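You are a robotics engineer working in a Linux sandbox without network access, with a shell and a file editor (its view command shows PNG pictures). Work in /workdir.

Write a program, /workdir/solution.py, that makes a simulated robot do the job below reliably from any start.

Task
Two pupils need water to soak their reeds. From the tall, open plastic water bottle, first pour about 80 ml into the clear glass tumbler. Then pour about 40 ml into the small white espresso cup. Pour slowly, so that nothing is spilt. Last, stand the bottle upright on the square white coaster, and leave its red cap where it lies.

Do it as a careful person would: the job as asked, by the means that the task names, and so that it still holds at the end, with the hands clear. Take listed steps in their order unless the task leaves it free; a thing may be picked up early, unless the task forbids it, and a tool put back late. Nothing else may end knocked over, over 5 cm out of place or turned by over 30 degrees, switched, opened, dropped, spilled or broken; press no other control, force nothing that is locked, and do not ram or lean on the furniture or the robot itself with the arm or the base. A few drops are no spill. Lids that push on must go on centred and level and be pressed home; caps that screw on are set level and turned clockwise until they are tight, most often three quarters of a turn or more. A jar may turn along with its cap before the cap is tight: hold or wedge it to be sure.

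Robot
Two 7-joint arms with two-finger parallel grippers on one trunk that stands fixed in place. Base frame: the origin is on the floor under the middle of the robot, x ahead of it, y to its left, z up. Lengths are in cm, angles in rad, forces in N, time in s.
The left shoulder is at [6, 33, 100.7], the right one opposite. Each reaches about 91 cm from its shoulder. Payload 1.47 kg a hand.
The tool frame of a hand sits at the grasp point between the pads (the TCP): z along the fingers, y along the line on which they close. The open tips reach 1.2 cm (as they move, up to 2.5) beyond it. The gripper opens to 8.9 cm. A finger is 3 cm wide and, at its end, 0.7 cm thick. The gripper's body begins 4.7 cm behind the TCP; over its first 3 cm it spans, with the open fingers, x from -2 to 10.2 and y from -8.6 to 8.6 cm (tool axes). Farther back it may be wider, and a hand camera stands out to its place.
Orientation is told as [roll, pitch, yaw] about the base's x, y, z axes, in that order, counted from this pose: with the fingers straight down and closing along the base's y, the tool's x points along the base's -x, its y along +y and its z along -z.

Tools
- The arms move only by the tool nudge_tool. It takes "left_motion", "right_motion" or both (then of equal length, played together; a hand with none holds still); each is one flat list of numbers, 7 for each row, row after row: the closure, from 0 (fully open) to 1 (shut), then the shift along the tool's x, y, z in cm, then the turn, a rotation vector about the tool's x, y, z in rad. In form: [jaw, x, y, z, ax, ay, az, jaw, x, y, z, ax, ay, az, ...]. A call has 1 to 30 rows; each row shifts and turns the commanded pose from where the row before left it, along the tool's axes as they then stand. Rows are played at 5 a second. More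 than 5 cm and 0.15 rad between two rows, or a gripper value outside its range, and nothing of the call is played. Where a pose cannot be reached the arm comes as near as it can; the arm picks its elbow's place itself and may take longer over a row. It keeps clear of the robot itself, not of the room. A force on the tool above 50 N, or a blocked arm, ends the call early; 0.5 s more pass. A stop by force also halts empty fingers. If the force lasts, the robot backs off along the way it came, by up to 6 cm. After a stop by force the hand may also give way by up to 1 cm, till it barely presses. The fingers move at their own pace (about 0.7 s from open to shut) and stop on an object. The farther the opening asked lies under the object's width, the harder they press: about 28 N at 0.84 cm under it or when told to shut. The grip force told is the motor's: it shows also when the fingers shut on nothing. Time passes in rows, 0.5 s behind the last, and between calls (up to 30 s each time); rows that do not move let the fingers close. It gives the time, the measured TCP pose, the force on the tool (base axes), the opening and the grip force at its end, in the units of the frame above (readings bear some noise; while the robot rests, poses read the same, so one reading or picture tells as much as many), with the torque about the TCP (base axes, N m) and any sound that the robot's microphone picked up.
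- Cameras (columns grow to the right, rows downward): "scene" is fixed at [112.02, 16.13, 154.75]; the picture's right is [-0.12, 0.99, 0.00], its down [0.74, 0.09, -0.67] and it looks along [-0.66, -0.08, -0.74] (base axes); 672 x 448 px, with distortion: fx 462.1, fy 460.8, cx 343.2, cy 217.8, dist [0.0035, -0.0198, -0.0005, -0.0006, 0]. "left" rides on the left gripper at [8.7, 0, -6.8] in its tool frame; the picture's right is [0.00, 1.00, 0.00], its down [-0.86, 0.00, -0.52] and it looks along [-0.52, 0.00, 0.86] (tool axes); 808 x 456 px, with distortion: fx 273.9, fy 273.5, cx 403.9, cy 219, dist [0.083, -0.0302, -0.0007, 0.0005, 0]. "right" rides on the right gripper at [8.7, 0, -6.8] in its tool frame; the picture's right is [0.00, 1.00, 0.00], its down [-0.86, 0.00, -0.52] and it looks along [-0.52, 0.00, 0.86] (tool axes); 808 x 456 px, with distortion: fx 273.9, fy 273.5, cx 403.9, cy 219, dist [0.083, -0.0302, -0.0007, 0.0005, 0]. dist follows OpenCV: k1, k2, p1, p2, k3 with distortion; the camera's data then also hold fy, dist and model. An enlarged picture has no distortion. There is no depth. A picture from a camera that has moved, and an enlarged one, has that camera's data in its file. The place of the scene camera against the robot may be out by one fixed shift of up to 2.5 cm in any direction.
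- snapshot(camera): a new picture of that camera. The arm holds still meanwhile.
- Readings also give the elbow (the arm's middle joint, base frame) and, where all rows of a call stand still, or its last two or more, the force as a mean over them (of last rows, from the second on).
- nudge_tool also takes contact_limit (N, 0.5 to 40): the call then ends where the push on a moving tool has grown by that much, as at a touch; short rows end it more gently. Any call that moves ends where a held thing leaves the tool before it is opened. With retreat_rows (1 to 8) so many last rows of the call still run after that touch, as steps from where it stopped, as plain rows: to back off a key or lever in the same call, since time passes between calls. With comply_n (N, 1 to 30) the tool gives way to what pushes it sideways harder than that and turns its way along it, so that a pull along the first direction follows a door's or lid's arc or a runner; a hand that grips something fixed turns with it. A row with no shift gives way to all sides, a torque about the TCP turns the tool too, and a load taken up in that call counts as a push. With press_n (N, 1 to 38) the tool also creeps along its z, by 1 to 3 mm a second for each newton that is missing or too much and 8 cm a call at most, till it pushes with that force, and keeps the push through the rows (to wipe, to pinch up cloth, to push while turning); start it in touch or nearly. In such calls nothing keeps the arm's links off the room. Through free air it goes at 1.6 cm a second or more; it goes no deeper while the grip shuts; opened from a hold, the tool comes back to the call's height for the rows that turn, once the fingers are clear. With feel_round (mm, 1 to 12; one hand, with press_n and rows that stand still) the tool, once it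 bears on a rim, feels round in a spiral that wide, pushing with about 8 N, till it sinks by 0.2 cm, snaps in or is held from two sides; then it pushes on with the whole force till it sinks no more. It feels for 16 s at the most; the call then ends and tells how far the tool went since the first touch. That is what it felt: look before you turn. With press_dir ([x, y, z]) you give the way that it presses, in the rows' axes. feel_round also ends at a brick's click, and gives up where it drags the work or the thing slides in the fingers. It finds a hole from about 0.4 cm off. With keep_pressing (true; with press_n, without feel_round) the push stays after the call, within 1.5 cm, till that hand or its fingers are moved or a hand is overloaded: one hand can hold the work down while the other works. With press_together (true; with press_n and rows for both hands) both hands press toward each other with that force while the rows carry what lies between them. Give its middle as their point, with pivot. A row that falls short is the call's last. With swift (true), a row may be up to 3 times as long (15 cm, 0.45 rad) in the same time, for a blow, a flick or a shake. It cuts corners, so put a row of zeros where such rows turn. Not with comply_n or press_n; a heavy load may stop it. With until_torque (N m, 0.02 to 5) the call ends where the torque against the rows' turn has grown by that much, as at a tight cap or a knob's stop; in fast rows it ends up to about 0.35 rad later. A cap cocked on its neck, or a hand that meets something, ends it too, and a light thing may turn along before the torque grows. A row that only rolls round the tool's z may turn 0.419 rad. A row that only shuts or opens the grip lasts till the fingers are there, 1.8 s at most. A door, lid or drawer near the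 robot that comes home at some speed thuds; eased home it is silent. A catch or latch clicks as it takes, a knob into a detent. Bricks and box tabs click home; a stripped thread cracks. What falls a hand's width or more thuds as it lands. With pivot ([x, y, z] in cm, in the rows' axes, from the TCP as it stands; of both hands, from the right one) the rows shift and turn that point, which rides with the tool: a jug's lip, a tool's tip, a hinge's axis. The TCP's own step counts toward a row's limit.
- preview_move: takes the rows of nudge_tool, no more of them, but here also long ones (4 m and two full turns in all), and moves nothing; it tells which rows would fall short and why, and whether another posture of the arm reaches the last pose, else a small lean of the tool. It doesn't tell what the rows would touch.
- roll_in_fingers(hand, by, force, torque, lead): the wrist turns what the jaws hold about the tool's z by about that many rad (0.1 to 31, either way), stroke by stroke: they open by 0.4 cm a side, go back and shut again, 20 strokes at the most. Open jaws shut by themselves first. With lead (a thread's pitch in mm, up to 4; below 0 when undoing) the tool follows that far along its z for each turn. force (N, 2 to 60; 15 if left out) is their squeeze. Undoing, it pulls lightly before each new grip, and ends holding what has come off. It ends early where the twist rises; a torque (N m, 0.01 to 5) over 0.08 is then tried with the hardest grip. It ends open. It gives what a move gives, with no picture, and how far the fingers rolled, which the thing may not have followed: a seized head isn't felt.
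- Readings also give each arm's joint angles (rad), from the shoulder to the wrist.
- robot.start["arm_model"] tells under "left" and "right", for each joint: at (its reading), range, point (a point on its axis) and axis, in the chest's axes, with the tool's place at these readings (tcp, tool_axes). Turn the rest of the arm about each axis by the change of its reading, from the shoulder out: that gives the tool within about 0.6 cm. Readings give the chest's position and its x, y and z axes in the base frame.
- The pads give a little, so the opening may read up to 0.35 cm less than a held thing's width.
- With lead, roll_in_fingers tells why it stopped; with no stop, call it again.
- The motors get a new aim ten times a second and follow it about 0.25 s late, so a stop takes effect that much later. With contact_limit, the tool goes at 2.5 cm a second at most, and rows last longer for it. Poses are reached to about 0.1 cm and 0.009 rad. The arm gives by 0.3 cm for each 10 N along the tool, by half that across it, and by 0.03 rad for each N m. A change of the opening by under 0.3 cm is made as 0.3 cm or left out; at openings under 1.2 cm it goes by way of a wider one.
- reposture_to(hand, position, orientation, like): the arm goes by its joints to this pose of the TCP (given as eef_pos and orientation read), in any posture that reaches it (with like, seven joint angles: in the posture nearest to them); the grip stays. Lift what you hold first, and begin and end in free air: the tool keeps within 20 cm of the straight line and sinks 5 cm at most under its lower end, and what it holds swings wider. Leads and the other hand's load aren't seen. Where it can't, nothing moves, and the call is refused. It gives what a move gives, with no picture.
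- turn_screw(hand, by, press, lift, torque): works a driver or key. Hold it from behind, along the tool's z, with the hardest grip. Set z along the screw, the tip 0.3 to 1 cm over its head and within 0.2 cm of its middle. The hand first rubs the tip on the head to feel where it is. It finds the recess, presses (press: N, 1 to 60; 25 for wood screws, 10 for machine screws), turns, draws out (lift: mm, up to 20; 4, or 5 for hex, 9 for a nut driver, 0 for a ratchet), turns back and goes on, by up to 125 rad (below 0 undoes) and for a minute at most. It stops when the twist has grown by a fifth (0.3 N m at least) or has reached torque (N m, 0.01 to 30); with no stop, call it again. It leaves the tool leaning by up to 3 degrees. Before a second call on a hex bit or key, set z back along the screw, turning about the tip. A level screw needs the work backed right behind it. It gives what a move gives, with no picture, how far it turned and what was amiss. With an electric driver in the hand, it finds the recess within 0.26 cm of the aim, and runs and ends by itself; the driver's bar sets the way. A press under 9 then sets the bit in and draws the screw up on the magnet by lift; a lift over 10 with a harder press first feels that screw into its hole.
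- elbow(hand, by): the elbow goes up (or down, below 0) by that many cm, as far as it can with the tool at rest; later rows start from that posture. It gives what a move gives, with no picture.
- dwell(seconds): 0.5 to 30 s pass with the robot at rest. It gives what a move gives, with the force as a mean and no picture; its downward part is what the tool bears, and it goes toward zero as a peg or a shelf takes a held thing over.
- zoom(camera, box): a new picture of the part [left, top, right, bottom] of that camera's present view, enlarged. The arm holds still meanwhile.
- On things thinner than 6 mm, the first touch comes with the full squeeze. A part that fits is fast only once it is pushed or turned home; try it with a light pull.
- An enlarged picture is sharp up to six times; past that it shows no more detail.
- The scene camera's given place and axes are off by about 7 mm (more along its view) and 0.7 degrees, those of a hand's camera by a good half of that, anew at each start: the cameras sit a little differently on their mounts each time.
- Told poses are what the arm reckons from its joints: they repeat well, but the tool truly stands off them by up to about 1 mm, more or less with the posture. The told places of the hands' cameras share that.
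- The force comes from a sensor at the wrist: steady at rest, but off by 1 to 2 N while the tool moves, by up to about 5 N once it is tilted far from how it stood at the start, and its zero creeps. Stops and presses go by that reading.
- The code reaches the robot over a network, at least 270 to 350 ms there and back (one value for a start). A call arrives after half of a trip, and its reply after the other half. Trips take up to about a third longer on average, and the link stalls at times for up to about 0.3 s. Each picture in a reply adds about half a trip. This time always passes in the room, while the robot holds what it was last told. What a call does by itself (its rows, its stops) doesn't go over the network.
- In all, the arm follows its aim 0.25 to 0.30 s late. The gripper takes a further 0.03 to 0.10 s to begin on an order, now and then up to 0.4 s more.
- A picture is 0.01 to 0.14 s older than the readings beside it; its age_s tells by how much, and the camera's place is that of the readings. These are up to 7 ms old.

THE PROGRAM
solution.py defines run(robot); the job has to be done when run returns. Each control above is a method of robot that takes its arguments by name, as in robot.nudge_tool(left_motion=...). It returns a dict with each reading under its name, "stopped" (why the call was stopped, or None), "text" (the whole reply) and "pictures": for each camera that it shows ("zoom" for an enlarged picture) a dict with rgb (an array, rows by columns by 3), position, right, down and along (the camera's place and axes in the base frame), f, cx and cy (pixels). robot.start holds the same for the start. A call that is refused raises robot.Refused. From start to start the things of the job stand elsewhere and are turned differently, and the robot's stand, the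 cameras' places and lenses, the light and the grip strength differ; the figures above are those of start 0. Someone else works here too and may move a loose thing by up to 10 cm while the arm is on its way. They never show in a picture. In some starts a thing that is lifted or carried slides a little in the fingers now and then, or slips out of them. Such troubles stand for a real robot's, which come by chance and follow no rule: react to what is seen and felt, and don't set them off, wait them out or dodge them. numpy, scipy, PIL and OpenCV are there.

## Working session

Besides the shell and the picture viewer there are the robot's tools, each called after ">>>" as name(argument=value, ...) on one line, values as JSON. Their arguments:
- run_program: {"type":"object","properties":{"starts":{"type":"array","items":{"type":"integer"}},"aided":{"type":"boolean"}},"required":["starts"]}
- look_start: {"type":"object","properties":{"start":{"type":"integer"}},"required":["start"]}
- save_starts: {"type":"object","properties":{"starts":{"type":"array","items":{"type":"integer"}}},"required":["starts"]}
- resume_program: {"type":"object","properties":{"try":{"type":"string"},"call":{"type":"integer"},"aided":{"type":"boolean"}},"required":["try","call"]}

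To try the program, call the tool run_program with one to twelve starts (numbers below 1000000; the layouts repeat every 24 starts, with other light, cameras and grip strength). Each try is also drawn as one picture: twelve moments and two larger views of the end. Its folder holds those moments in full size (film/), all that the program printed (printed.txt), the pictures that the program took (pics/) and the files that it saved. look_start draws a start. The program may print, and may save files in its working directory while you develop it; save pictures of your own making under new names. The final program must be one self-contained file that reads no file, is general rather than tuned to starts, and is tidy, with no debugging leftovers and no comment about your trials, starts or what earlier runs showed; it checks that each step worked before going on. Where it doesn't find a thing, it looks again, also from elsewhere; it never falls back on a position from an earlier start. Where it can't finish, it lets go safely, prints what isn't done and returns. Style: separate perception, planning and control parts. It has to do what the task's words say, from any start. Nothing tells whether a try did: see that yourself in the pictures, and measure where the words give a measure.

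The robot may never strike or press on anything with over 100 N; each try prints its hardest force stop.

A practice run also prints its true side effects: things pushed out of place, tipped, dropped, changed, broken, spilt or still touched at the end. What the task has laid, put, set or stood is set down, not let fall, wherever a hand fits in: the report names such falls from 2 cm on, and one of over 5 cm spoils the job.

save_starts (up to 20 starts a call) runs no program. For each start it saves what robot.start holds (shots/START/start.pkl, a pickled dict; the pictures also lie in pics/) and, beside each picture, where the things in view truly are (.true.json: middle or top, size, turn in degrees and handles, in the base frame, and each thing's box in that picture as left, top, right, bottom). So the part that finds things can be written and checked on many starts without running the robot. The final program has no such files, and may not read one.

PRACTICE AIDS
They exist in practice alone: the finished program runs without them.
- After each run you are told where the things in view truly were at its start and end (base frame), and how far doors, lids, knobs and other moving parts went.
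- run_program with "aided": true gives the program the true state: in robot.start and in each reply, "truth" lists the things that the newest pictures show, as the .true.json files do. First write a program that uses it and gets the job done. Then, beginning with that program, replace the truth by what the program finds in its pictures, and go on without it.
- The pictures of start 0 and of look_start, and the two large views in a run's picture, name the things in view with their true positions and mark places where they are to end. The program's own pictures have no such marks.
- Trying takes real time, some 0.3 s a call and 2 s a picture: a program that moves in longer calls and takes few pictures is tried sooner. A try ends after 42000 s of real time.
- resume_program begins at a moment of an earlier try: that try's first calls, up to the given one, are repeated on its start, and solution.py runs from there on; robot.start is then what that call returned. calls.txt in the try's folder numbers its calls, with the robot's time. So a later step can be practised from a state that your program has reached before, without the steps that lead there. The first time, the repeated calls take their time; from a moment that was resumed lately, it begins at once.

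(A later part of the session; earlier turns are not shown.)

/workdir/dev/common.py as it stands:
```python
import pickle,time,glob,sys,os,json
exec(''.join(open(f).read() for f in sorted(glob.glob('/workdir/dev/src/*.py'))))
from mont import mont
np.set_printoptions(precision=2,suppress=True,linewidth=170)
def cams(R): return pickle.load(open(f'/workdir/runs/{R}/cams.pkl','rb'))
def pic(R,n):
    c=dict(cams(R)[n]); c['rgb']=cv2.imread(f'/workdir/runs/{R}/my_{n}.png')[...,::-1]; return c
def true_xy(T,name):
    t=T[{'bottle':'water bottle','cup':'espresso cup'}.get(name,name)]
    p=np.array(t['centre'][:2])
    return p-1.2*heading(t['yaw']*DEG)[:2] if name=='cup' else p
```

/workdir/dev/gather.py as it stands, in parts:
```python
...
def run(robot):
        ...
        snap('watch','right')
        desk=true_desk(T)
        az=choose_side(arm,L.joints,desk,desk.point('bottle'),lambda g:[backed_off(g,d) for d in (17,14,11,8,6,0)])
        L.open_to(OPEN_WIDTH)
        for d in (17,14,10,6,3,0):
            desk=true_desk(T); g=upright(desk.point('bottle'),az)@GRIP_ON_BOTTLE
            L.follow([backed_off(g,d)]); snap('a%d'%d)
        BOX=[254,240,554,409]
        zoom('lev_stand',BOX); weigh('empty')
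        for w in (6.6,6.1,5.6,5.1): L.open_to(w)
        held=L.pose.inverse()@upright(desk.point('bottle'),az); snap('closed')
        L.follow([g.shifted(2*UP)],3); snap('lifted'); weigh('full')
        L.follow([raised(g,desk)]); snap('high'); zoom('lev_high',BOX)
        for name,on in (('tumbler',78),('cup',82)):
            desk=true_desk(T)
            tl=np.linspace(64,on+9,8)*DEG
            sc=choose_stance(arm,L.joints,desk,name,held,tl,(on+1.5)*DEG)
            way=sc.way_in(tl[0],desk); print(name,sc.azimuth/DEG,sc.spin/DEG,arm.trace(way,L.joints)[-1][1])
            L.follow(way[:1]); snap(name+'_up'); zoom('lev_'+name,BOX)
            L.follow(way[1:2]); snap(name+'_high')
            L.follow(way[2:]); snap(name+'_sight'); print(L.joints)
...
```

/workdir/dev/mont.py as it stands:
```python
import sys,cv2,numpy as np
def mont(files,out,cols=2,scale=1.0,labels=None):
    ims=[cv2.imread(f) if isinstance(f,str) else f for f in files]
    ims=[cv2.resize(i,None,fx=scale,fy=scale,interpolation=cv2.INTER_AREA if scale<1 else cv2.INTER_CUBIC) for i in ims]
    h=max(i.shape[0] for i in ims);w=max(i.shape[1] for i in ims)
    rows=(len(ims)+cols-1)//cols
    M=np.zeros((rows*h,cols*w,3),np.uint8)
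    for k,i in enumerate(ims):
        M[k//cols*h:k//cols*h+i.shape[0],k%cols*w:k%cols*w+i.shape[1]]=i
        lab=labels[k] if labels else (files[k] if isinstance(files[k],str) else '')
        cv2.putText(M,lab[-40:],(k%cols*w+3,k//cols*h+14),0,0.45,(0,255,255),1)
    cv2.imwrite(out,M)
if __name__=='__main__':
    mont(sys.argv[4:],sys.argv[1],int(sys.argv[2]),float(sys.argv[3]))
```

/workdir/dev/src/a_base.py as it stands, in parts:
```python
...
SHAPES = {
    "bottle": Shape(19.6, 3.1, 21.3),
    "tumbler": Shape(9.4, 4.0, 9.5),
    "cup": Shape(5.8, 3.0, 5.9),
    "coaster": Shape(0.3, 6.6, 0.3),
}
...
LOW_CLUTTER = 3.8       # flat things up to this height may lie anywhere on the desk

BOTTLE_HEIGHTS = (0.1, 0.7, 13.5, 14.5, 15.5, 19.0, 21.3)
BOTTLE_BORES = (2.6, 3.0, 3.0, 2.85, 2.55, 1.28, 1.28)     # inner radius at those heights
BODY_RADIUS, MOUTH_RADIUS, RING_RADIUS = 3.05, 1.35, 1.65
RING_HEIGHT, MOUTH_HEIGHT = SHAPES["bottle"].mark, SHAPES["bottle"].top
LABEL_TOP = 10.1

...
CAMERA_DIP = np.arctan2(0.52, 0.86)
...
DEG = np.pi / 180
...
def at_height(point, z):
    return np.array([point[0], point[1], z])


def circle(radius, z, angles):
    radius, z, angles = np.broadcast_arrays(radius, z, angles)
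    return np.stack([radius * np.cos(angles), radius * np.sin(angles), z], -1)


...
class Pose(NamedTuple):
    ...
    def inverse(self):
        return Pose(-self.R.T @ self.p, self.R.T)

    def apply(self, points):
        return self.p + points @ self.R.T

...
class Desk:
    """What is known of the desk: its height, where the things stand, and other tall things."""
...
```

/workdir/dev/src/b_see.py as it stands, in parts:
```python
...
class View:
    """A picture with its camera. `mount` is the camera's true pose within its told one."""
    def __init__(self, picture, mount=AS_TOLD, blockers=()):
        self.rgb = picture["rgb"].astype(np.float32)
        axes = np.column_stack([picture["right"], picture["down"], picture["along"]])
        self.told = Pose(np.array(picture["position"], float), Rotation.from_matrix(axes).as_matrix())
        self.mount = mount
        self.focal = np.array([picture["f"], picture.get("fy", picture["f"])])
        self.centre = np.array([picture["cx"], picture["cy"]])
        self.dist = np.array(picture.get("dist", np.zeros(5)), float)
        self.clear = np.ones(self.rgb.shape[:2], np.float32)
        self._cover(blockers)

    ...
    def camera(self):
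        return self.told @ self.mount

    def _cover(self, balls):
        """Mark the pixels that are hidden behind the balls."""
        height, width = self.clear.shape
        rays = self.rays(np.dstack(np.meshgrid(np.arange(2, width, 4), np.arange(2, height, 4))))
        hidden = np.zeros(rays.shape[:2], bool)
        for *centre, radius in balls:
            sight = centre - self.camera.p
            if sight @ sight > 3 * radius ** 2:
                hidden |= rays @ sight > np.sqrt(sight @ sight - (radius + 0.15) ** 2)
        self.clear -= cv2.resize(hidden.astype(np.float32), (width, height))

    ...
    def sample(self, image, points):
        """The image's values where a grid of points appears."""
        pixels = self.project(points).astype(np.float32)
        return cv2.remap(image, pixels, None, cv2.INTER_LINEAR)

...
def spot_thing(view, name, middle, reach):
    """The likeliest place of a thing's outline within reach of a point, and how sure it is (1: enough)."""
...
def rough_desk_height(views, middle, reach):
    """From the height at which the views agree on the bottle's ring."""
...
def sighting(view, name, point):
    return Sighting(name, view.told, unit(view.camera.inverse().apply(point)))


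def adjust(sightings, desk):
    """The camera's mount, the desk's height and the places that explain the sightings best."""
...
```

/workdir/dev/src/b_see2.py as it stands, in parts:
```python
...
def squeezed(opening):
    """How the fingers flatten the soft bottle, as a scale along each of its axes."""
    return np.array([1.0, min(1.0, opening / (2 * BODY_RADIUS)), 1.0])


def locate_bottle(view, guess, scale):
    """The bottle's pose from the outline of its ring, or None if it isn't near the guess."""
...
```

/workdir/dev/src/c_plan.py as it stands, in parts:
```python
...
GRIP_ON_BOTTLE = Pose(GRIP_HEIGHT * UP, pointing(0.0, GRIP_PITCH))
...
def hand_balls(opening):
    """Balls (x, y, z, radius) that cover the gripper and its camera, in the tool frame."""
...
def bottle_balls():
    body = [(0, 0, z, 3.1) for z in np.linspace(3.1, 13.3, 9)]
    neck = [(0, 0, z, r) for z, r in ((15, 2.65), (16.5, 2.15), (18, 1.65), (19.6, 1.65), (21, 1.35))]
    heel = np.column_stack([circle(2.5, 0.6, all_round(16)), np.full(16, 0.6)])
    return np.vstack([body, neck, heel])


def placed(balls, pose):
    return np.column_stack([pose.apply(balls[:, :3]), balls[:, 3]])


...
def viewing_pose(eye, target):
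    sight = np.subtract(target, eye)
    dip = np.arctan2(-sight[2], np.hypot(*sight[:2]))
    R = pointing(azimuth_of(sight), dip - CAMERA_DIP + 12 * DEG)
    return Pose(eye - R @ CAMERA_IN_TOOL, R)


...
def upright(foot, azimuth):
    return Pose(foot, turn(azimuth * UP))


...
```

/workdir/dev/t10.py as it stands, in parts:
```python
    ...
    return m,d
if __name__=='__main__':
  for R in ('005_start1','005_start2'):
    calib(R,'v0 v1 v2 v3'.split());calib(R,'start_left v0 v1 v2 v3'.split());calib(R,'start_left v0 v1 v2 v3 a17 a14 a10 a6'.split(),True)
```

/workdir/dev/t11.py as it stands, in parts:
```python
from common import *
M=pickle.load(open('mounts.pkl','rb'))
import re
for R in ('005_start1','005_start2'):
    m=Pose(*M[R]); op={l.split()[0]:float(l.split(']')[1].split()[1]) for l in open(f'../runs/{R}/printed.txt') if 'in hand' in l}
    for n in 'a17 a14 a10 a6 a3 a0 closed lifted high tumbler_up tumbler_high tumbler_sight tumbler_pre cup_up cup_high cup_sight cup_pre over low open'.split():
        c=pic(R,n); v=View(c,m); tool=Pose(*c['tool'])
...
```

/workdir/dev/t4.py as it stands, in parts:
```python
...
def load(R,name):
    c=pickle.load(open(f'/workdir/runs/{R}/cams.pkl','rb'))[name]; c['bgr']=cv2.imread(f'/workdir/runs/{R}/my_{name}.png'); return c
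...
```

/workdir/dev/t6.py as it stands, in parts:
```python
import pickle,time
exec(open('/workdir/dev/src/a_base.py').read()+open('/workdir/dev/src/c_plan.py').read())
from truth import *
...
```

```bash
cd /workdir/dev && cat p3.py | head -40; python - <<'EOF'
import pickle
for R in ('003_start0','004_start0'):
    L=pickle.load(open(f'/workdir/runs/{R}/log.pkl','rb'))
    print(type(L), (list(L.keys()) if isinstance(L,dict) else len(L)))
    x=L[0] if isinstance(L,list) else next(iter(L.values()))
    print(str(x)[:900])
EOF
ls ../runs/004_start0 ../runs/004_start0/pics ../runs/003_start0 | head -120; cat lib0.py | tail -40
```

```text
def run(robot):
    b=Bot(robot); st=robot.start; D=np.radians; b.jaw['left']=0.42
    try:
        G=np.array([85.3,23.5,79.9])
        Tr=side(0,D(15)); Tp=np.array([0,0,11.55])
        def pourpose(lip,al,th,ps):
            A=rv([0,0,al])@rv([0,th,0]); foot=lip-A@np.array([1.35,0,21.3]); A=A@rv([0,0,ps])
            return foot+A@Tp,A@Tr
        al,ps=D(-80),D(70); lip=np.array([G[0],G[1]+0.8,85.9])
        tilt=lambda: np.degrees(np.arccos((b.pose('left')[1]@Tr.T)[2,2])).round(2)
        t0=time.time()
        c=b.snap('right','r1')
        r=b.move('left',[pourpose(lip+UP*max(0,80-t)*0.12,al,D(t),ps) for t in np.arange(71,88.1,1)],turn=0.03)
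        print('tilt',tilt(),time.time()-t0)
        for i in range(8):
            b.zoom('right',c,G+UP*2,9,'a%d'%i)
            r=b.call('dwell',seconds=0.5); print(r['time_s'],r['left_mean force'],r['left_wrist_torque'],tilt(),round(time.time()-t0))
        r=b.move('left',[pourpose(lip+UP*max(0,80-t)*0.12,al,D(t),ps) for t in np.arange(86,69,-2)],turn=0.06)
        print(time.time()-t0)
        b.zoom('right',c,G+UP*2,9,'a8'); b.snap('left','b0')
        lip=lip+UP*1.2
        b.move('left',[pourpose(lip+(UP*18+[-5,5,0])*(1-t/70)**1.3,al,D(t),ps) for t in range(65,-1,-5)],turn=0.05)
        print(time.time()-t0)
        b.zoom('right',c,G+UP*2,9,'a9')
        for i in range(3):
            r=b.call('dwell',seconds=2); print('upright',r['left_mean force'],time.time()-t0)
            x=b.call('zoom',camera='left',box=[254,260,554,429]); b.pics['lev%d'%i]=x['pictures']['zoom']
        b.zoom('right',c,G,6,'rend')
        print([t for t in x['truth'] if t['name'] in ('water bottle','tumbler')])
    finally:
        b.save()
<class 'list'> 121
('nudge_tool', {'right_motion': [0.0, -0.0656458762360409, -2.822874354081882, 0.029000000000000626, 0.0, 0.0, 0.0, 0.0, -0.0656458762360409, -2.822874354081882, 0.029000000000000626, 0.0, 0.0, 0.0, 0.0, -0.0656458762360409, -2.822874354081882, 0.029000000000000626, 0.0, 0.0, 0.0, 0.0, -0.0656458762360409, -2.822874354081882, 0.029000000000000626, 0.0, 0.0, 0.0, 0.0, -0.0656458762360409, -2.822874354081882, 0.029000000000000626, 0.0, 0.0, 0.0, 0.0, -0.0656458762360409, -2.822874354081882, 0.029000000000000626, 0.0, 0.0, 0.0, 0.0, -0.0656458762360409, -2.822874354081882, 0.029000000000000626, 0.0, 0.0, 0.0, 0.0, -0.0656458762360409, -2.822874354081882, 0.029000000000000626, 0.0, 0.0, 0.0, 0.0, -0.0656458762360409, -2.822874354081882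, 0.029000000000000626, 0.0, 0.0, 0.0, 0.0, -0.0656458762360409, -2.822874354081882, 0.029000000000000626, 0.0, 0.0, 0.0]}, {'stopped': None, 'text': "time_s: 
<class 'list'> 30
('snapshot', {'camera': 'right'}, {'stopped': None, 'text': 'taken', 'taken': '', 'truth': [{'name': 'water bottle', 'centre': [83.6, 34.8, 84.7], 'size': [6.2, 6.2, 21.3], 'yaw': 175.0, 'tilt': 70, 'foot_top_z': [76.9, 92.4]}, {'name': 'tumbler', 'centre': [85.3, 23.5, 79.9], 'size': [8.0, 7.8, 9.2], 'yaw': 139.0, 'tilt': 0, 'foot_top_z': [75.3, 84.5]}, {'name': 'espresso cup', 'centre': [68.3, 16.8, 78.1], 'size': [8.4, 6.0, 5.6], 'yaw': 133.0, 'tilt': 0, 'foot_top_z': [75.3, 80.9], 'handles': [[65.7, 19.6, 79.0]]}, {'name': 'coaster', 'centre': [46.7, 0.7, 75.1], 'size': [8.5, 10.0, 0.3], 'yaw': 57.0, 'tilt': 0, 'foot_top_z': [75.0, 75.3]}, {'name': 'mouse mat', 'centre': [77.1, 19.1, 75.1], 'size': [26.0, 22.0, 0.3], 'yaw': 45.0, 'tilt': 0, 'foot_top_z': [75.0, 75.3]}, {'name': 'computer mouse', 'centre': [66.5, -10.6, 76.8], 'size': [6.0, 10.2, 3.6], 'yaw': 145.0, 'tilt': 0, 'foot_t
../runs/003_start0:
calls.txt
cams.pkl
film
film.png
log.pkl
my_l0.png
my_l0z.png
my_l1.png
my_l1z.png
my_lt70.png
my_lt72.png
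my_lt74.png
my_lt76.png
my_lt78.png
my_lt80.png
my_lt82.png
my_lt84.png
my_r0.png
my_r0bot.png
my_r0top.png
my_r0z.png
my_r1.png
my_rend.png
my_rt70.png
my_rt72.png
my_rt74.png
my_rt76.png
my_rt78.png
my_rt80.png
my_rt82.png
my_rt84.png
my_s1.png
my_send.png
pics
printed.txt
solution.py

../runs/004_start0:
calls.txt
cams.pkl
film
film.png
log.pkl
my_a0.png
my_a1.png
my_a2.png
my_a3.png
my_a4.png
my_a5.png
my_a6.png
my_a7.png
my_a8.png
my_a9.png
my_b0.png
my_lev0.png
my_lev1.png
my_lev2.png
my_r1.png
my_rend.png
pics
printed.txt
solution.py

../runs/004_start0/pics:
030_right.json
030_right.png
033_zoom.json
033_zoom.png
035_zoom.json
035_zoom.png
037_zoom.json
037_zoom.png
040_zoom.json
040_zoom.png
042_zoom.json
042_zoom.png
044_zoom.json
044_zoom.png
047_zoom.json
047_zoom.png
049_zoom.json
049_zoom.png
053_zoom.json
053_zoom.png
054_left.json
054_left.png
057_zoom.json
057_zoom.png
059_zoom.json
059_zoom.png
062_zoom.json
062_zoom.png
064_zoom.json
064_zoom.png
065_zoom.json
065_zoom.png
        r=getattr(s.r,name)(**k)
        if 'left_eef_pos' in r: s.last=r
        s.log.append((name,k,{a:b for a,b in r.items() if a not in('pictures',)}))
        if r.get('stopped'): print('STOPPED',name,r['stopped'])
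        return r
    def pose(s,h): return pose(s.last,h)
    def play(s,h,rows,**k):
        for i in range(0,len(rows),30):
            r=s.call('nudge_tool',**{h+'_motion':[float(x) for row in rows[i:i+30] for x in row]},**k)
            if r['stopped']: break
        return r
    def move(s,h,poses,step=3.0,turn=0.1,**k):
        r=s.play(h,rows_between([s.pose(h)]+poses,s.jaw[h],step,turn),**k)
        p,R=s.pose(h)
        print('move',h,'t',r['time_s'],'err',np.round(p-poses[-1][0],2),np.round(Rot.from_matrix(R@poses[-1][1].T).as_rotvec(),4),'q',r[h+'_joint angles'],'F',r[h+'_contact_force'],r[h+'_wrist_torque'])
        return r
    def grip(s,h,j,n=1):
        s.jaw[h]=j; return s.play(h,[[j,0,0,0,0,0,0]]*n)
    def snap(s,c,name):
        r=s.call('snapshot',camera=c); s.pics[name]=r['pictures'][c]; return s.pics[name]
    def zoom(s,c,cam,P,half,name):
        uv=project(cam,P); d=(np.array(P)-cam['position'])@cam['along']; r=cam['f']*half/d
        H,W=cam['rgb'].shape[:2]
        box=[int(max(0,uv[0]-r)),int(max(0,uv[1]-r)),int(min(W,uv[0]+r)),int(min(H,uv[1]+r))]
        try: x=s.call('zoom',camera=c,box=box)
        except s.r.Refused as e: print('refused',e); return
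        s.pics[name]=x['pictures']['zoom']; return x
    def save(s):
        pickle.dump(s.log,open('log.pkl','wb'))
        for n,p in s.pics.items(): cv2.imwrite('my_'+n+'.png',p['rgb'][...,::-1])
        pickle.dump({n:{a:b for a,b in p.items() if a!='rgb'} for n,p in s.pics.items()},open('cams.pkl','wb'))
def project(c,P):
    d=np.asarray(P,float)-c['position']; z=d@c['along']; x=d@c['right']/z; y=d@c['down']/z
    if c.get('dist') is not None:
        k1,k2,p1,p2,k3=c['dist']; r2=x*x+y*y; g=1+k1*r2+k2*r2*r2
        x,y=x*g+2*p1*x*y+p2*(r2+2*x*x),y*g+p1*(r2+2*y*y)+2*p2*x*y
    return np.stack([c['f']*x+c['cx'],c.get('fy',c['f'])*y+c['cy']],-1)
def look_pose(eye,target,tilt=np.arctan2(.519,.8548),extra=0.25):
    d=np.asarray(target,float)-eye; az=np.arctan2(d[1],d[0]); el=np.arctan2(-d[2],np.hypot(d[0],d[1]))
    R=side(az,el-tilt+extra); return eye-R@np.array([8.7,0,-6.8]),R
```

```bash
cd /workdir/dev && cat > t13.py <<'EOF'
from common import *
M=pickle.load(open('mounts.pkl','rb'))
def cases():
    for R in ('005_start1','005_start2'):
        m=Pose(*M[R])
        for a,b,op in (('a0','lev_stand',8),('high','lev_high',5.53),('tumbler_up','lev_tumbler',5.52),('cup_up','lev_cup',5.52)):
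            c=pic(R,a); P=locate_bottle(View(c,m),Pose(*c['tool'])@GRIP_ON_BOTTLE.inverse(),squeezed(op))
            yield R+b,View(pic(R,b),m),P,squeezed(op)
    c=pic(R,'a0'); camtool=View(c).told.inverse()@Pose(*c['tool'])
    for a,b,op in (('l0','l0z',8),('l1','l1z',5.52)):
        v=View(pic('003_start0',a)); P=locate_bottle(v,v.told@camtool@GRIP_ON_BOTTLE.inverse(),squeezed(op))
        if P is None: print(a,'none'); continue
        yield b,View(pic('003_start0',b)),P,squeezed(op)
    rel=v.told.inverse()@P
    for b in ('lev0','lev1','lev2'):
        z=View(pic('004_start0',b)); yield b,z,z.told@rel,squeezed(5.52)
if __name__=='__main__':
  ims=[];lab=[]
  for n,v,P,s in cases():
    H=np.arange(13,0,-0.03); A=np.linspace(-100,100,201)*DEG
    im=v.sample(v.rgb,P.apply(s*circle(3.0,H[:,None],A)))
    im=np.clip(im,0,255).astype(np.uint8)[...,::-1].copy()
    f=cv2.GaussianBlur(im.astype(np.float32),(0,0),1); g=(f[...,1]-f[...,2])/(f.mean(-1)+10); g2=(f[...,1]-f[...,0])/(f.mean(-1)+10)
    G=np.clip(128+np.dstack([g2,g,g])*800,0,255).astype(np.uint8)
    for h in range(1,13): cv2.putText(im,str(h),(0,int((13-h)/0.03)+3),0,0.3,(0,255,255))
    ims.append(np.hstack([im,G])); lab.append(n)
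  mont(ims,'m1.png',4,1.0,lab)
EOF
python t13.py
```

```text
(no output)
```

View /workdir/dev/m1.png

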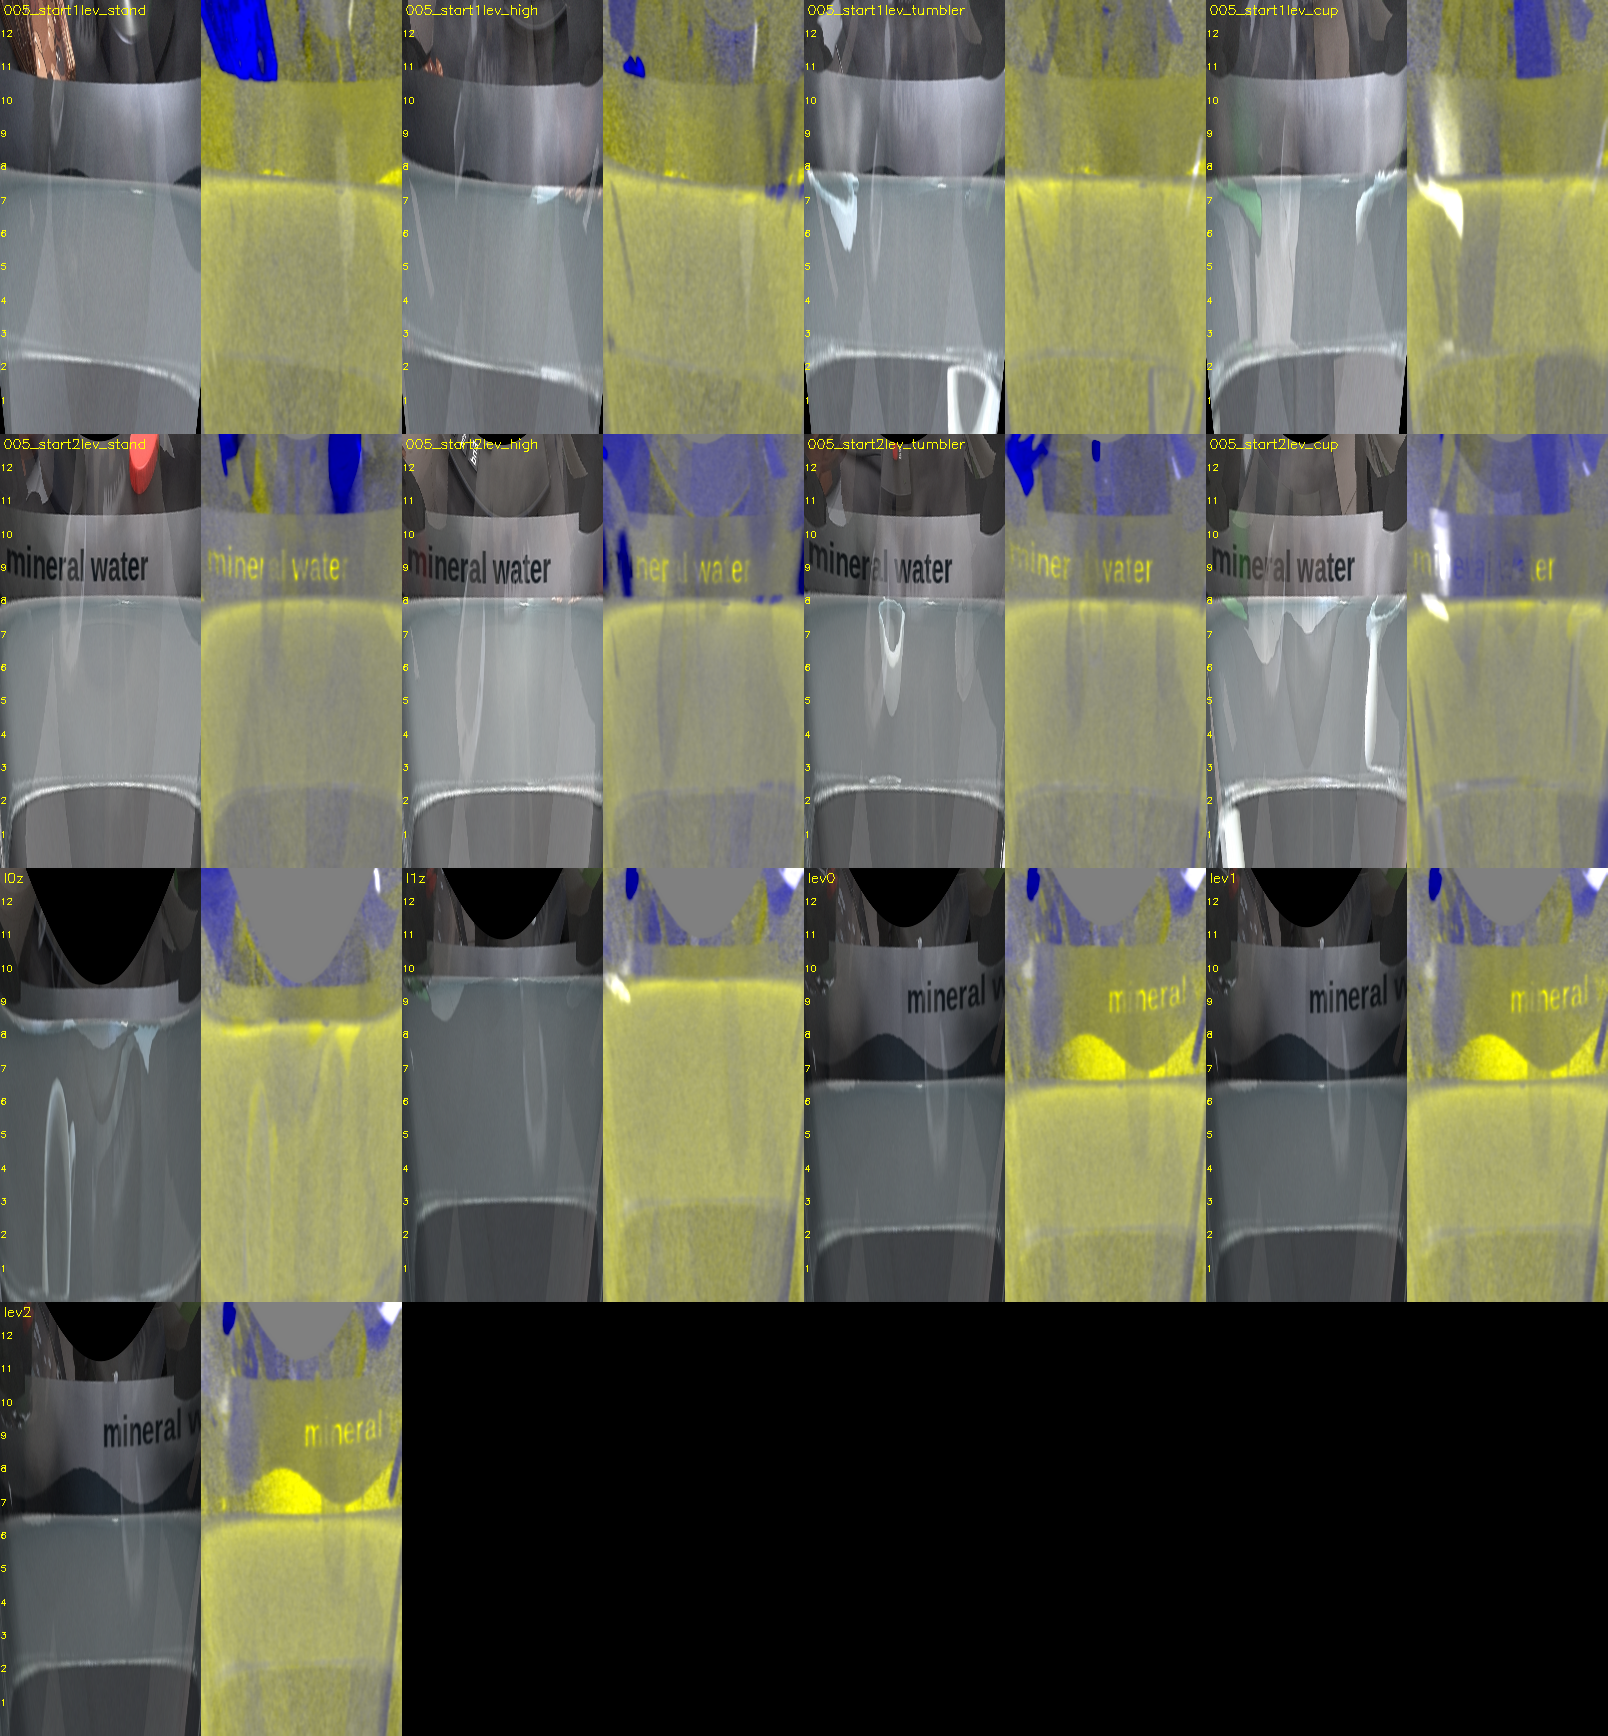

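```bash
cd /workdir/dev && sed -i 's/^LABEL_TOP = 10.1/LABEL_TOP = 10.65/' src/a_base.py && cat >> src/b_see2.py <<'EOF'
def far_wall(bottle, scale, heights, angles):
    return bottle.apply(scale * circle(max(BOTTLE_BORES), heights, angles))


def wall_lines(view, bottle, scale):
    """The edges that run all across the far wall, lowest first: their heights, and how much brighter it is below."""
    step = 0.02
    heights, angles = np.arange(0.5, 14.0, step), np.linspace(-55, 55, 111) * DEG
    image = np.log(cv2.GaussianBlur(view.rgb, (0, 0), 1.0) + 20)
    strength = 0
    for slant in np.arange(-0.45, 0.46, 0.05):
        wall = view.sample(image, far_wall(bottle, scale, heights[:, None] + slant * np.sin(angles), angles))
        slope = np.linalg.norm(ndimage.gaussian_filter(wall, (2, 2, 0), order=(1, 0, 0)), axis=-1) / step
        slope = np.maximum(slope - ndimage.uniform_filter1d(slope, 50, axis=0), 0)
        strength = np.maximum(strength, np.sort(slope / (slope + 0.5), axis=1)[:, 10:70].mean(1))
    shade = np.median(view.sample(image, far_wall(bottle, scale, heights[:, None], angles)).mean(-1), axis=1)
    peaks = np.flatnonzero((strength == ndimage.maximum_filter1d(strength, 21)) & (strength > 0.1))
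    return [(heights[k], shade[max(k - 35, 0):max(k - 15, 1)].mean() - shade[k:k + 25].mean(), strength[k]) for k in peaks]


EOF
cat > t14.py <<'EOF'
from t13 import *
for n,v,P,s in cases():
    t=time.time(); L=wall_lines(v,P,s); print(n,[tuple(np.round(l,2).tolist()) for l in L],P.R[2,:2]/DEG,round(time.time()-t,2))
EOF
python t14.py;  python mont.py m1.png 2 1.0 ../runs/005_start1/my_{v0,v1,v2,v3}.png ../runs/005_start2/my_{v0,v1,v2,v3}.png
```

```text
005_start1lev_stand [(2.04, -0.24, 0.79), (7.66, 0.23, 0.81), (10.54, 0.66, 0.9), (11.86, -0.12, 0.19), (13.32, 1.23, 0.17)] [-0.02  0.12] 0.24
005_start1lev_high [(1.86, -0.28, 0.81), (7.56, 0.17, 0.82), (10.5, 0.36, 0.81), (11.46, 0.02, 0.13), (12.54, -0.09, 0.11), (12.86, 0.02, 0.12), (13.76, 0.09, 0.17)] [0.5 0.6] 0.23
005_start1lev_tumbler [(2.24, -0.29, 0.79), (7.74, 0.17, 0.79), (10.64, 0.52, 0.88), (12.66, 0.01, 0.13), (13.22, 0.02, 0.16), (13.9, -0.03, 0.35)] [ 0.21 -0.14] 0.23
005_start1lev_cup [(2.32, -0.31, 0.77), (7.78, 0.25, 0.78), (9.96, -0.12, 0.14), (10.66, 0.49, 0.88), (13.16, 0.05, 0.11), (13.9, -0.07, 0.16)] [ 0.36 -0.07] 0.22
005_start2lev_stand [(2.38, -0.29, 0.81), (7.34, 0.04, 0.1), (8.18, 0.19, 0.81), (8.64, 0.44, 0.7), (9.3, -0.35, 0.81), (10.6, 0.56, 0.92)] [-0.24 -0.16] 0.23
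005_start2lev_high [(2.24, -0.31, 0.84), (7.22, 0.05, 0.12), (8.12, 0.19, 0.74), (8.56, 0.48, 0.69), (9.24, -0.35, 0.79), (10.54, 0.5, 0.91)] [-0.42 -0.07] 0.23
005_start2lev_tumbler [(2.3, -0.33, 0.85), (8.02, -0.03, 0.56), (8.58, 0.37, 0.54), (9.28, -0.27, 0.74), (10.58, 0.58, 0.92), (12.76, 1.16, 0.24)] [-0.23 -0.27] 0.23
005_start2lev_cup [(2.34, -0.35, 0.84), (8.16, 0.24, 0.83), (8.6, 0.44, 0.49), (9.3, -0.25, 0.71), (10.58, 0.43, 0.9)] [-0.19 -0.08] 0.24
l0z [(8.48, 0.02, 0.66), (9.46, 0.79, 0.54)] [1.76 0.19] 0.23
l1z [(2.94, -0.35, 0.85), (9.66, -0.08, 0.71), (10.66, 0.53, 0.69)] [-0.49  0.06] 0.24
lev0 [(2.1, -0.36, 0.84), (6.66, 0.6, 0.91), (8.62, 0.05, 0.21), (9.34, -0.11, 0.2), (10.66, 0.4, 0.86)] [-0.31 -0.08] 0.23
lev1 [(2.1, -0.36, 0.84), (6.66, 0.61, 0.91), (8.62, 0.06, 0.23), (9.24, -0.06, 0.21), (10.66, 0.4, 0.86)] [-0.31 -0.08] 0.23
lev2 [(2.1, -0.36, 0.84), (6.66, 0.61, 0.91), (8.62, 0.07, 0.21), (9.28, -0.09, 0.23), (10.66, 0.41, 0.86)] [-0.31 -0.08] 0.23
```

View /workdir/dev/m1.png

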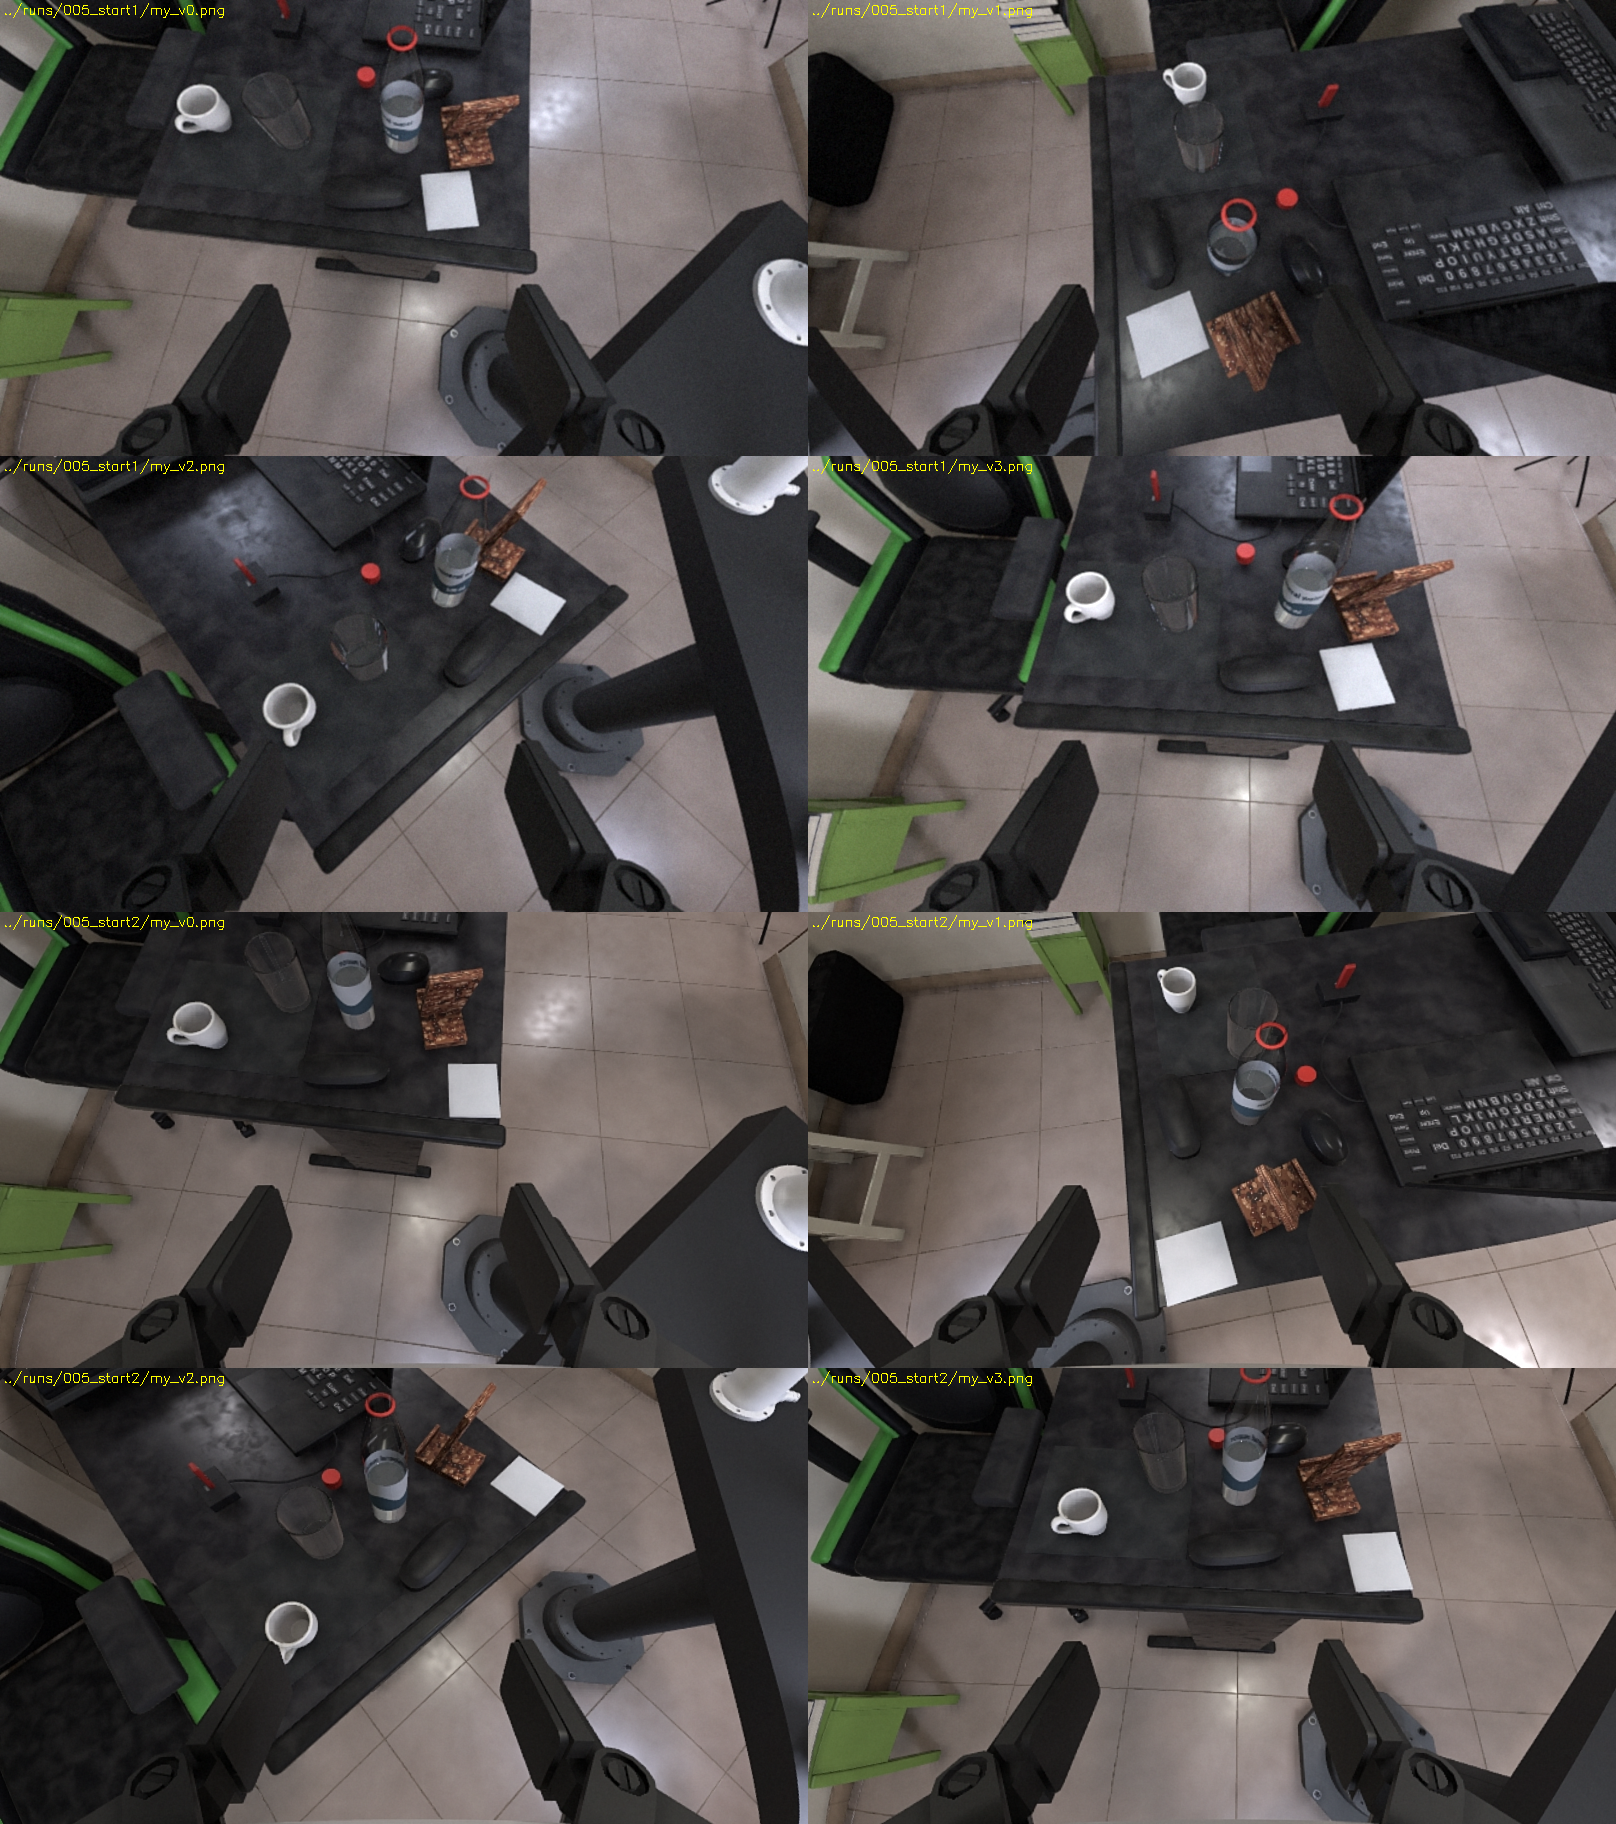

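```bash
cd /workdir/dev && cut -c1-150 ../runs/004_start0/printed.txt | tail -22; python - <<'EOF'
import re
s=open('src/b_see2.py').read()
s=s[:s.index('def far_wall')]
s+='''def far_wall(bottle, scale, heights, angles):
    return bottle.apply(scale * circle(BORE, heights, angles))


def wall_lines(view, bottle, scale):
    """The heights of the edges that run all across the bottle's far wall, lowest first."""
    step = 0.02
    heights, angles = np.arange(0.5, 14.0, step)[:, None], np.linspace(-70, 70, 141) * DEG
    image = np.log(cv2.GaussianBlur(view.rgb, (0, 0), 1.0) + 20)
    unbroken = brighter_below = 0
    for slant in np.arange(-0.45, 0.46, 0.05):
        wall = view.sample(image, far_wall(bottle, scale, heights + slant * np.sin(angles), angles))
        slope = ndimage.gaussian_filter(wall, (2, 1, 0), order=(1, 0, 0)) / step
        edge = np.linalg.norm(slope, axis=-1)
        edge = np.maximum(edge - ndimage.percentile_filter(edge, 40, (41, 1)), 0)
        edge /= edge + 0.5
        unbroken = np.maximum(unbroken, np.sort(edge, axis=1)[:, 15:90].mean(1))
        brighter_below = np.maximum(brighter_below, (edge ** 3 * (slope.sum(-1) < 0)).mean(1))
    shade = np.median(view.sample(image, far_wall(bottle, scale, heights, angles)).mean(-1), axis=1)
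    lines = []
    for k in np.flatnonzero((unbroken == ndimage.maximum_filter1d(unbroken, 25)) & (unbroken > 0.45)):
        is_base = k < 50 or heights[k] < 5 and shade[k - 45:k - 25].mean() < shade[k + 5:k + 30].mean() - 0.05
        if not is_base:
            lines.append(heights[k - 10 + brighter_below[k - 10:k + 11].argmax(), 0])
    return lines


def water_level(view, bottle, scale):
    """The water's depth in the upright bottle, or None. The label's top edge serves as a gauge mark."""
    lines = wall_lines(view, bottle, scale)
    if not lines:
        return None
    level, eye_height = lines[0], bottle.inverse().apply(view.camera.p)[2]
    mark = min(lines[1:], key=lambda height: abs(height - LABEL_TOP), default=LABEL_TOP)
    if abs(mark - LABEL_TOP) < 0.5:
        level -= (mark - LABEL_TOP) * (eye_height - level) / (eye_height - mark)
    return level + 0.8 * BORE * bottle.R[2, 0]


'''
open('src/b_see2.py','w').write(s)
s=open('src/a_base.py').read()
s=s.replace('''BOTTLE_HEIGHTS = (0.1, 0.7, 13.5, 14.5, 15.5, 19.0, 21.3)
BOTTLE_BORES = (2.6, 3.0, 3.0, 2.85, 2.55, 1.28, 1.28)     # inner radius at those heights
BODY_RADIUS, MOUTH_RADIUS, RING_RADIUS = 3.05, 1.35, 1.65
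''','''BORE, BODY_RADIUS, MOUTH_RADIUS, RING_RADIUS = 3.0, 3.05, 1.35, 1.65
BOTTLE_HEIGHTS = (0.1, 0.7, 13.5, 14.5, 15.5, 19.0, 21.3)
BOTTLE_BORES = (2.6, BORE, BORE, 2.85, 2.55, 1.28, 1.28)    # inner radius at those heights
''')
open('src/a_base.py','w').write(s)
s=open('src/c_plan.py').read()
s=s.replace('dip - CAMERA_DIP + 12 * DEG','dip - CAMERA_DIP + 5 * DEG')
open('src/c_plan.py','w').write(s)
s=open('src/b_see.py').read()
s+='''def agreed_place(views, name, middle, reach):
    """The place at which at least two views show the thing, or None."""
    def backing(point):
        return np.sort([spot_thing(view, name, point, 2.0)[1] for view in views])
    spots = [spot_thing(view, name, middle, reach)[0] for view in views]
    sureness, point = max(((backing(p), p) for p in spots), key=lambda option: option[0].sum())
    return point[:2] if sureness[-2] >= 1 else None


def settle(views, desk):
    """Refine a rough desk together with the mount of the camera that took the views."""
    for reach in (2.5, 1.0):
        sightings = []
        for view in views:
            for name in desk.places:
                point, sureness = spot_thing(view, name, desk.point(name, SHAPES[name].mark), reach)
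                if sureness >= 1:
                    sightings.append(sighting(view, name, point))
        mount, desk = adjust(sightings, desk)
        for view in views:
            view.mount = mount
    return mount, desk


def tall_clutter(views, desk, middle, reach):
    """Columns that hold whatever stands out from the grey desk by its colour in all the views."""
    cell = 0.6
    ticks, heights = np.arange(-reach, reach, cell), desk.z + np.arange(LOW_CLUTTER, RING_HEIGHT - 1, cell)
    spots = np.dstack(np.meshgrid(ticks, ticks)).reshape(-1, 2) + middle[:2]
    spots = spots[np.linalg.norm(spots - desk.places["bottle"], axis=1) > BODY_RADIUS + 1]
    voxels = np.dstack(np.broadcast_arrays(spots[:, :1], spots[:, 1:], heights))
    coloured = plain = 0
    for view in views:
        rgb = cv2.GaussianBlur(view.rgb, (0, 0), 1.2)
        rgb *= np.median(rgb.mean(-1, keepdims=True) / (rgb + 1), axis=(0, 1))
        vivid = (np.ptp(rgb, axis=-1) / (rgb.max(-1) + 20) > 0.22).astype(np.float32)
        vivid = view.sample(cv2.morphologyEx(vivid, cv2.MORPH_CLOSE, np.ones((7, 7))), voxels) > 0.2
        seen = view.sample(view.clear, voxels) > 0.99
        coloured, plain = coloured + (seen & vivid), plain + (seen & ~vivid)
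    tops = np.where((coloured >= 3) & (plain == 0), heights, 0).max(1)
    return np.column_stack([spots, np.full(len(spots), cell / 2), tops + cell / 2])[tops > 0]


'''
s=s.replace('self._cover(blockers)','self.cover(blockers)').replace('def _cover','def cover').replace('self.clear -= cv2.resize(hidden.astype(np.float32), (width, height))','self.clear *= 1 - cv2.resize(hidden.astype(np.float32), (width, height))')
open('src/b_see.py','w').write(s)
EOF
cat > t14.py <<'EOF'
from t13 import *
for n,v,P,s in cases():
    t=time.time(); print(n,np.array(wall_lines(v,P,s)),round(water_level(v,P,s),2),round(time.time()-t,2))
EOF
python t14.py
cat > t15.py <<'EOF'
from common import *
ims=[]
for R in ('005_start1','005_start2'):
    C=[pic(R,n) for n in 'v0 v1 v2 v3'.split()]
    views=[View(c,blockers=placed(hand_balls(8.8),Pose(*c['tool']))) for c in C]; T=C[-1]['truth']
    t=time.time(); mid=np.array([70,6,0.]); z=rough_desk_height(views,mid,35); print(z,time.time()-t)
    pl={n:agreed_place(views,n,at_height(mid,z+SHAPES[n].mark),35) for n in SHAPES}; print(time.time()-t)
    m,d=settle(views,Desk(z,pl)); print(m.p,d.z,{n:d.places[n]-true_xy(T,n) for n in SHAPES},time.time()-t)
    for v in views: v.cover(placed(bottle_balls(),upright(d.point('bottle'),0)))
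    cl=tall_clutter(views,d,mid,35); print(len(cl),cl[:,3].max(),time.time()-t)
    im=np.zeros((800,800,3),np.uint8); f=lambda p:(int(400-(p[1]-6)*11),int(400-(p[0]-70)*11))
    for x,y,r,top in cl: cv2.circle(im,f((x,y)),3,cv2.applyColorMap(np.uint8([[(top-75)/16*255]]),2)[0,0].tolist(),-1)
    for n,s in T.items():
        cv2.polylines(im,[np.int32([f(p) for p in cv2.boxPoints((s['centre'][:2],s['size'][:2],s['yaw']))])],True,(200,200,200)); cv2.putText(im,n+' %.0f'%s['foot_top_z'][1],f(s['centre']),0,0.4,(255,255,255))
    ims.append(im)
mont(ims,'m1.png',2)
EOF
python t15.py
```

```text
move left t 56.4 err [-0.06  0.01 -0.08] [ 0.0041 -0.0013 -0.0035] q [0.815, 1.349, -1.157, 1.616, -0.003, -0.26, -0.382] F [0.3, -1.1, -1.9] [-0.04, 
tilt 88.22 224.83039259910583
58.2 [0.34, -1.02, -1.82] [-0.03, 0.03, 0.14] 88.22 375
60.2 [0.36, -1.0, -1.62] [-0.03, 0.05, 0.14] 88.27 535
62.1 [0.35, -0.95, -1.54] [-0.03, 0.04, 0.13] 88.27 685
64.0 [0.34, -0.98, -1.51] [-0.03, 0.03, 0.12] 88.27 839
65.8 [0.34, -0.96, -1.46] [-0.04, 0.05, 0.1] 88.27 975
67.7 [0.35, -0.98, -1.41] [-0.02, 0.03, 0.13] 88.27 1121
69.7 [0.31, -0.97, -1.38] [-0.04, 0.04, 0.1] 88.27 1286
71.6 [0.32, -0.96, -1.35] [-0.02, 0.01, 0.11] 88.27 1424
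move left t 74.3 err [ 0.   -0.01 -0.04] [-0.0051  0.0034  0.0066] q [0.681, 1.225, -0.955, 1.609, -0.002, -0.37, -0.297] F [0.3, -0.9, -1.3] [-0.07, 
1536.0802948474884
move left t 81.8 err [-0.03  0.07  0.04] [ 0.0067 -0.0033 -0.004 ] q [0.096, 0.761, -0.248, 1.792, -0.421, -0.789, 0.4] F [0.7, -0.6, -1.2] [0.04, 0.1
1555.4095451831818
upright [0.56, -0.83, -1.34] 1563.3174867630005
upright [0.57, -0.86, -1.39] 1570.1624567508698
upright [0.6, -0.87, -1.42] 1577.8058776855469
[{'name': 'water bottle', 'centre': [80.2, 30.6, 94.4], 'size': [6.2, 6.2, 21.3], 'yaw': 152.0, 'tilt': 0, 'foot_top_z': [83.8, 105.1]}, {'name': 'tum
005_start1lev_stand [ 7.68 10.56] 7.79 2.08
005_start1lev_high [ 7.58 10.52] 7.76 2.11
005_start1lev_tumbler [ 7.76 10.66] 7.76 2.05
005_start1lev_cup [ 7.78 10.68] 7.76 2.06
005_start2lev_stand [ 8.16  8.64  9.16 10.6 ] 8.21 2.0
005_start2lev_high [ 8.12  8.56  9.1  10.56] 8.21 2.01
005_start2lev_tumbler [ 8.14  8.6   9.14 10.58] 8.22 1.94
005_start2lev_cup [ 8.16  8.6   9.14 10.6 ] 8.21 1.98
l0z [8.5  9.44] 8.57 1.77
l1z [ 9.76 10.68] 9.71 1.93
lev0 [ 6.66 10.68] 6.61 1.93
lev1 [ 6.66 10.68] 6.61 1.89
lev2 [ 6.66 10.68] 6.61 1.89
74.53 5.309594631195068
22.09918975830078
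[ 0.13 -0.33  0.35] 74.74905993006665 {'bottle': array([-0.01, -0.07]), 'tumbler': array([-0.03, -0.05]), 'cup': array([ 0.07, -0.21]), 'coaster': array([-0.11, -0.03])} 24.5966739654541
213 89.64905993006664 25.007961988449097Traceback (most recent call last):
  File "/workdir/dev/t15.py", line 14, in <module>
    cv2.polylines(im,[np.int32([f(p) for p in cv2.boxPoints((s['centre'][:2],s['size'][:2],s['yaw']))])],True,(200,200,200)); cv2.putText(im,n+' %.0f'%s['foot_top_z'][1],f(s['centre']),0,0.4,(255,255,255))
                                                                             ~^^^^^^^^
KeyError: 'size'
```

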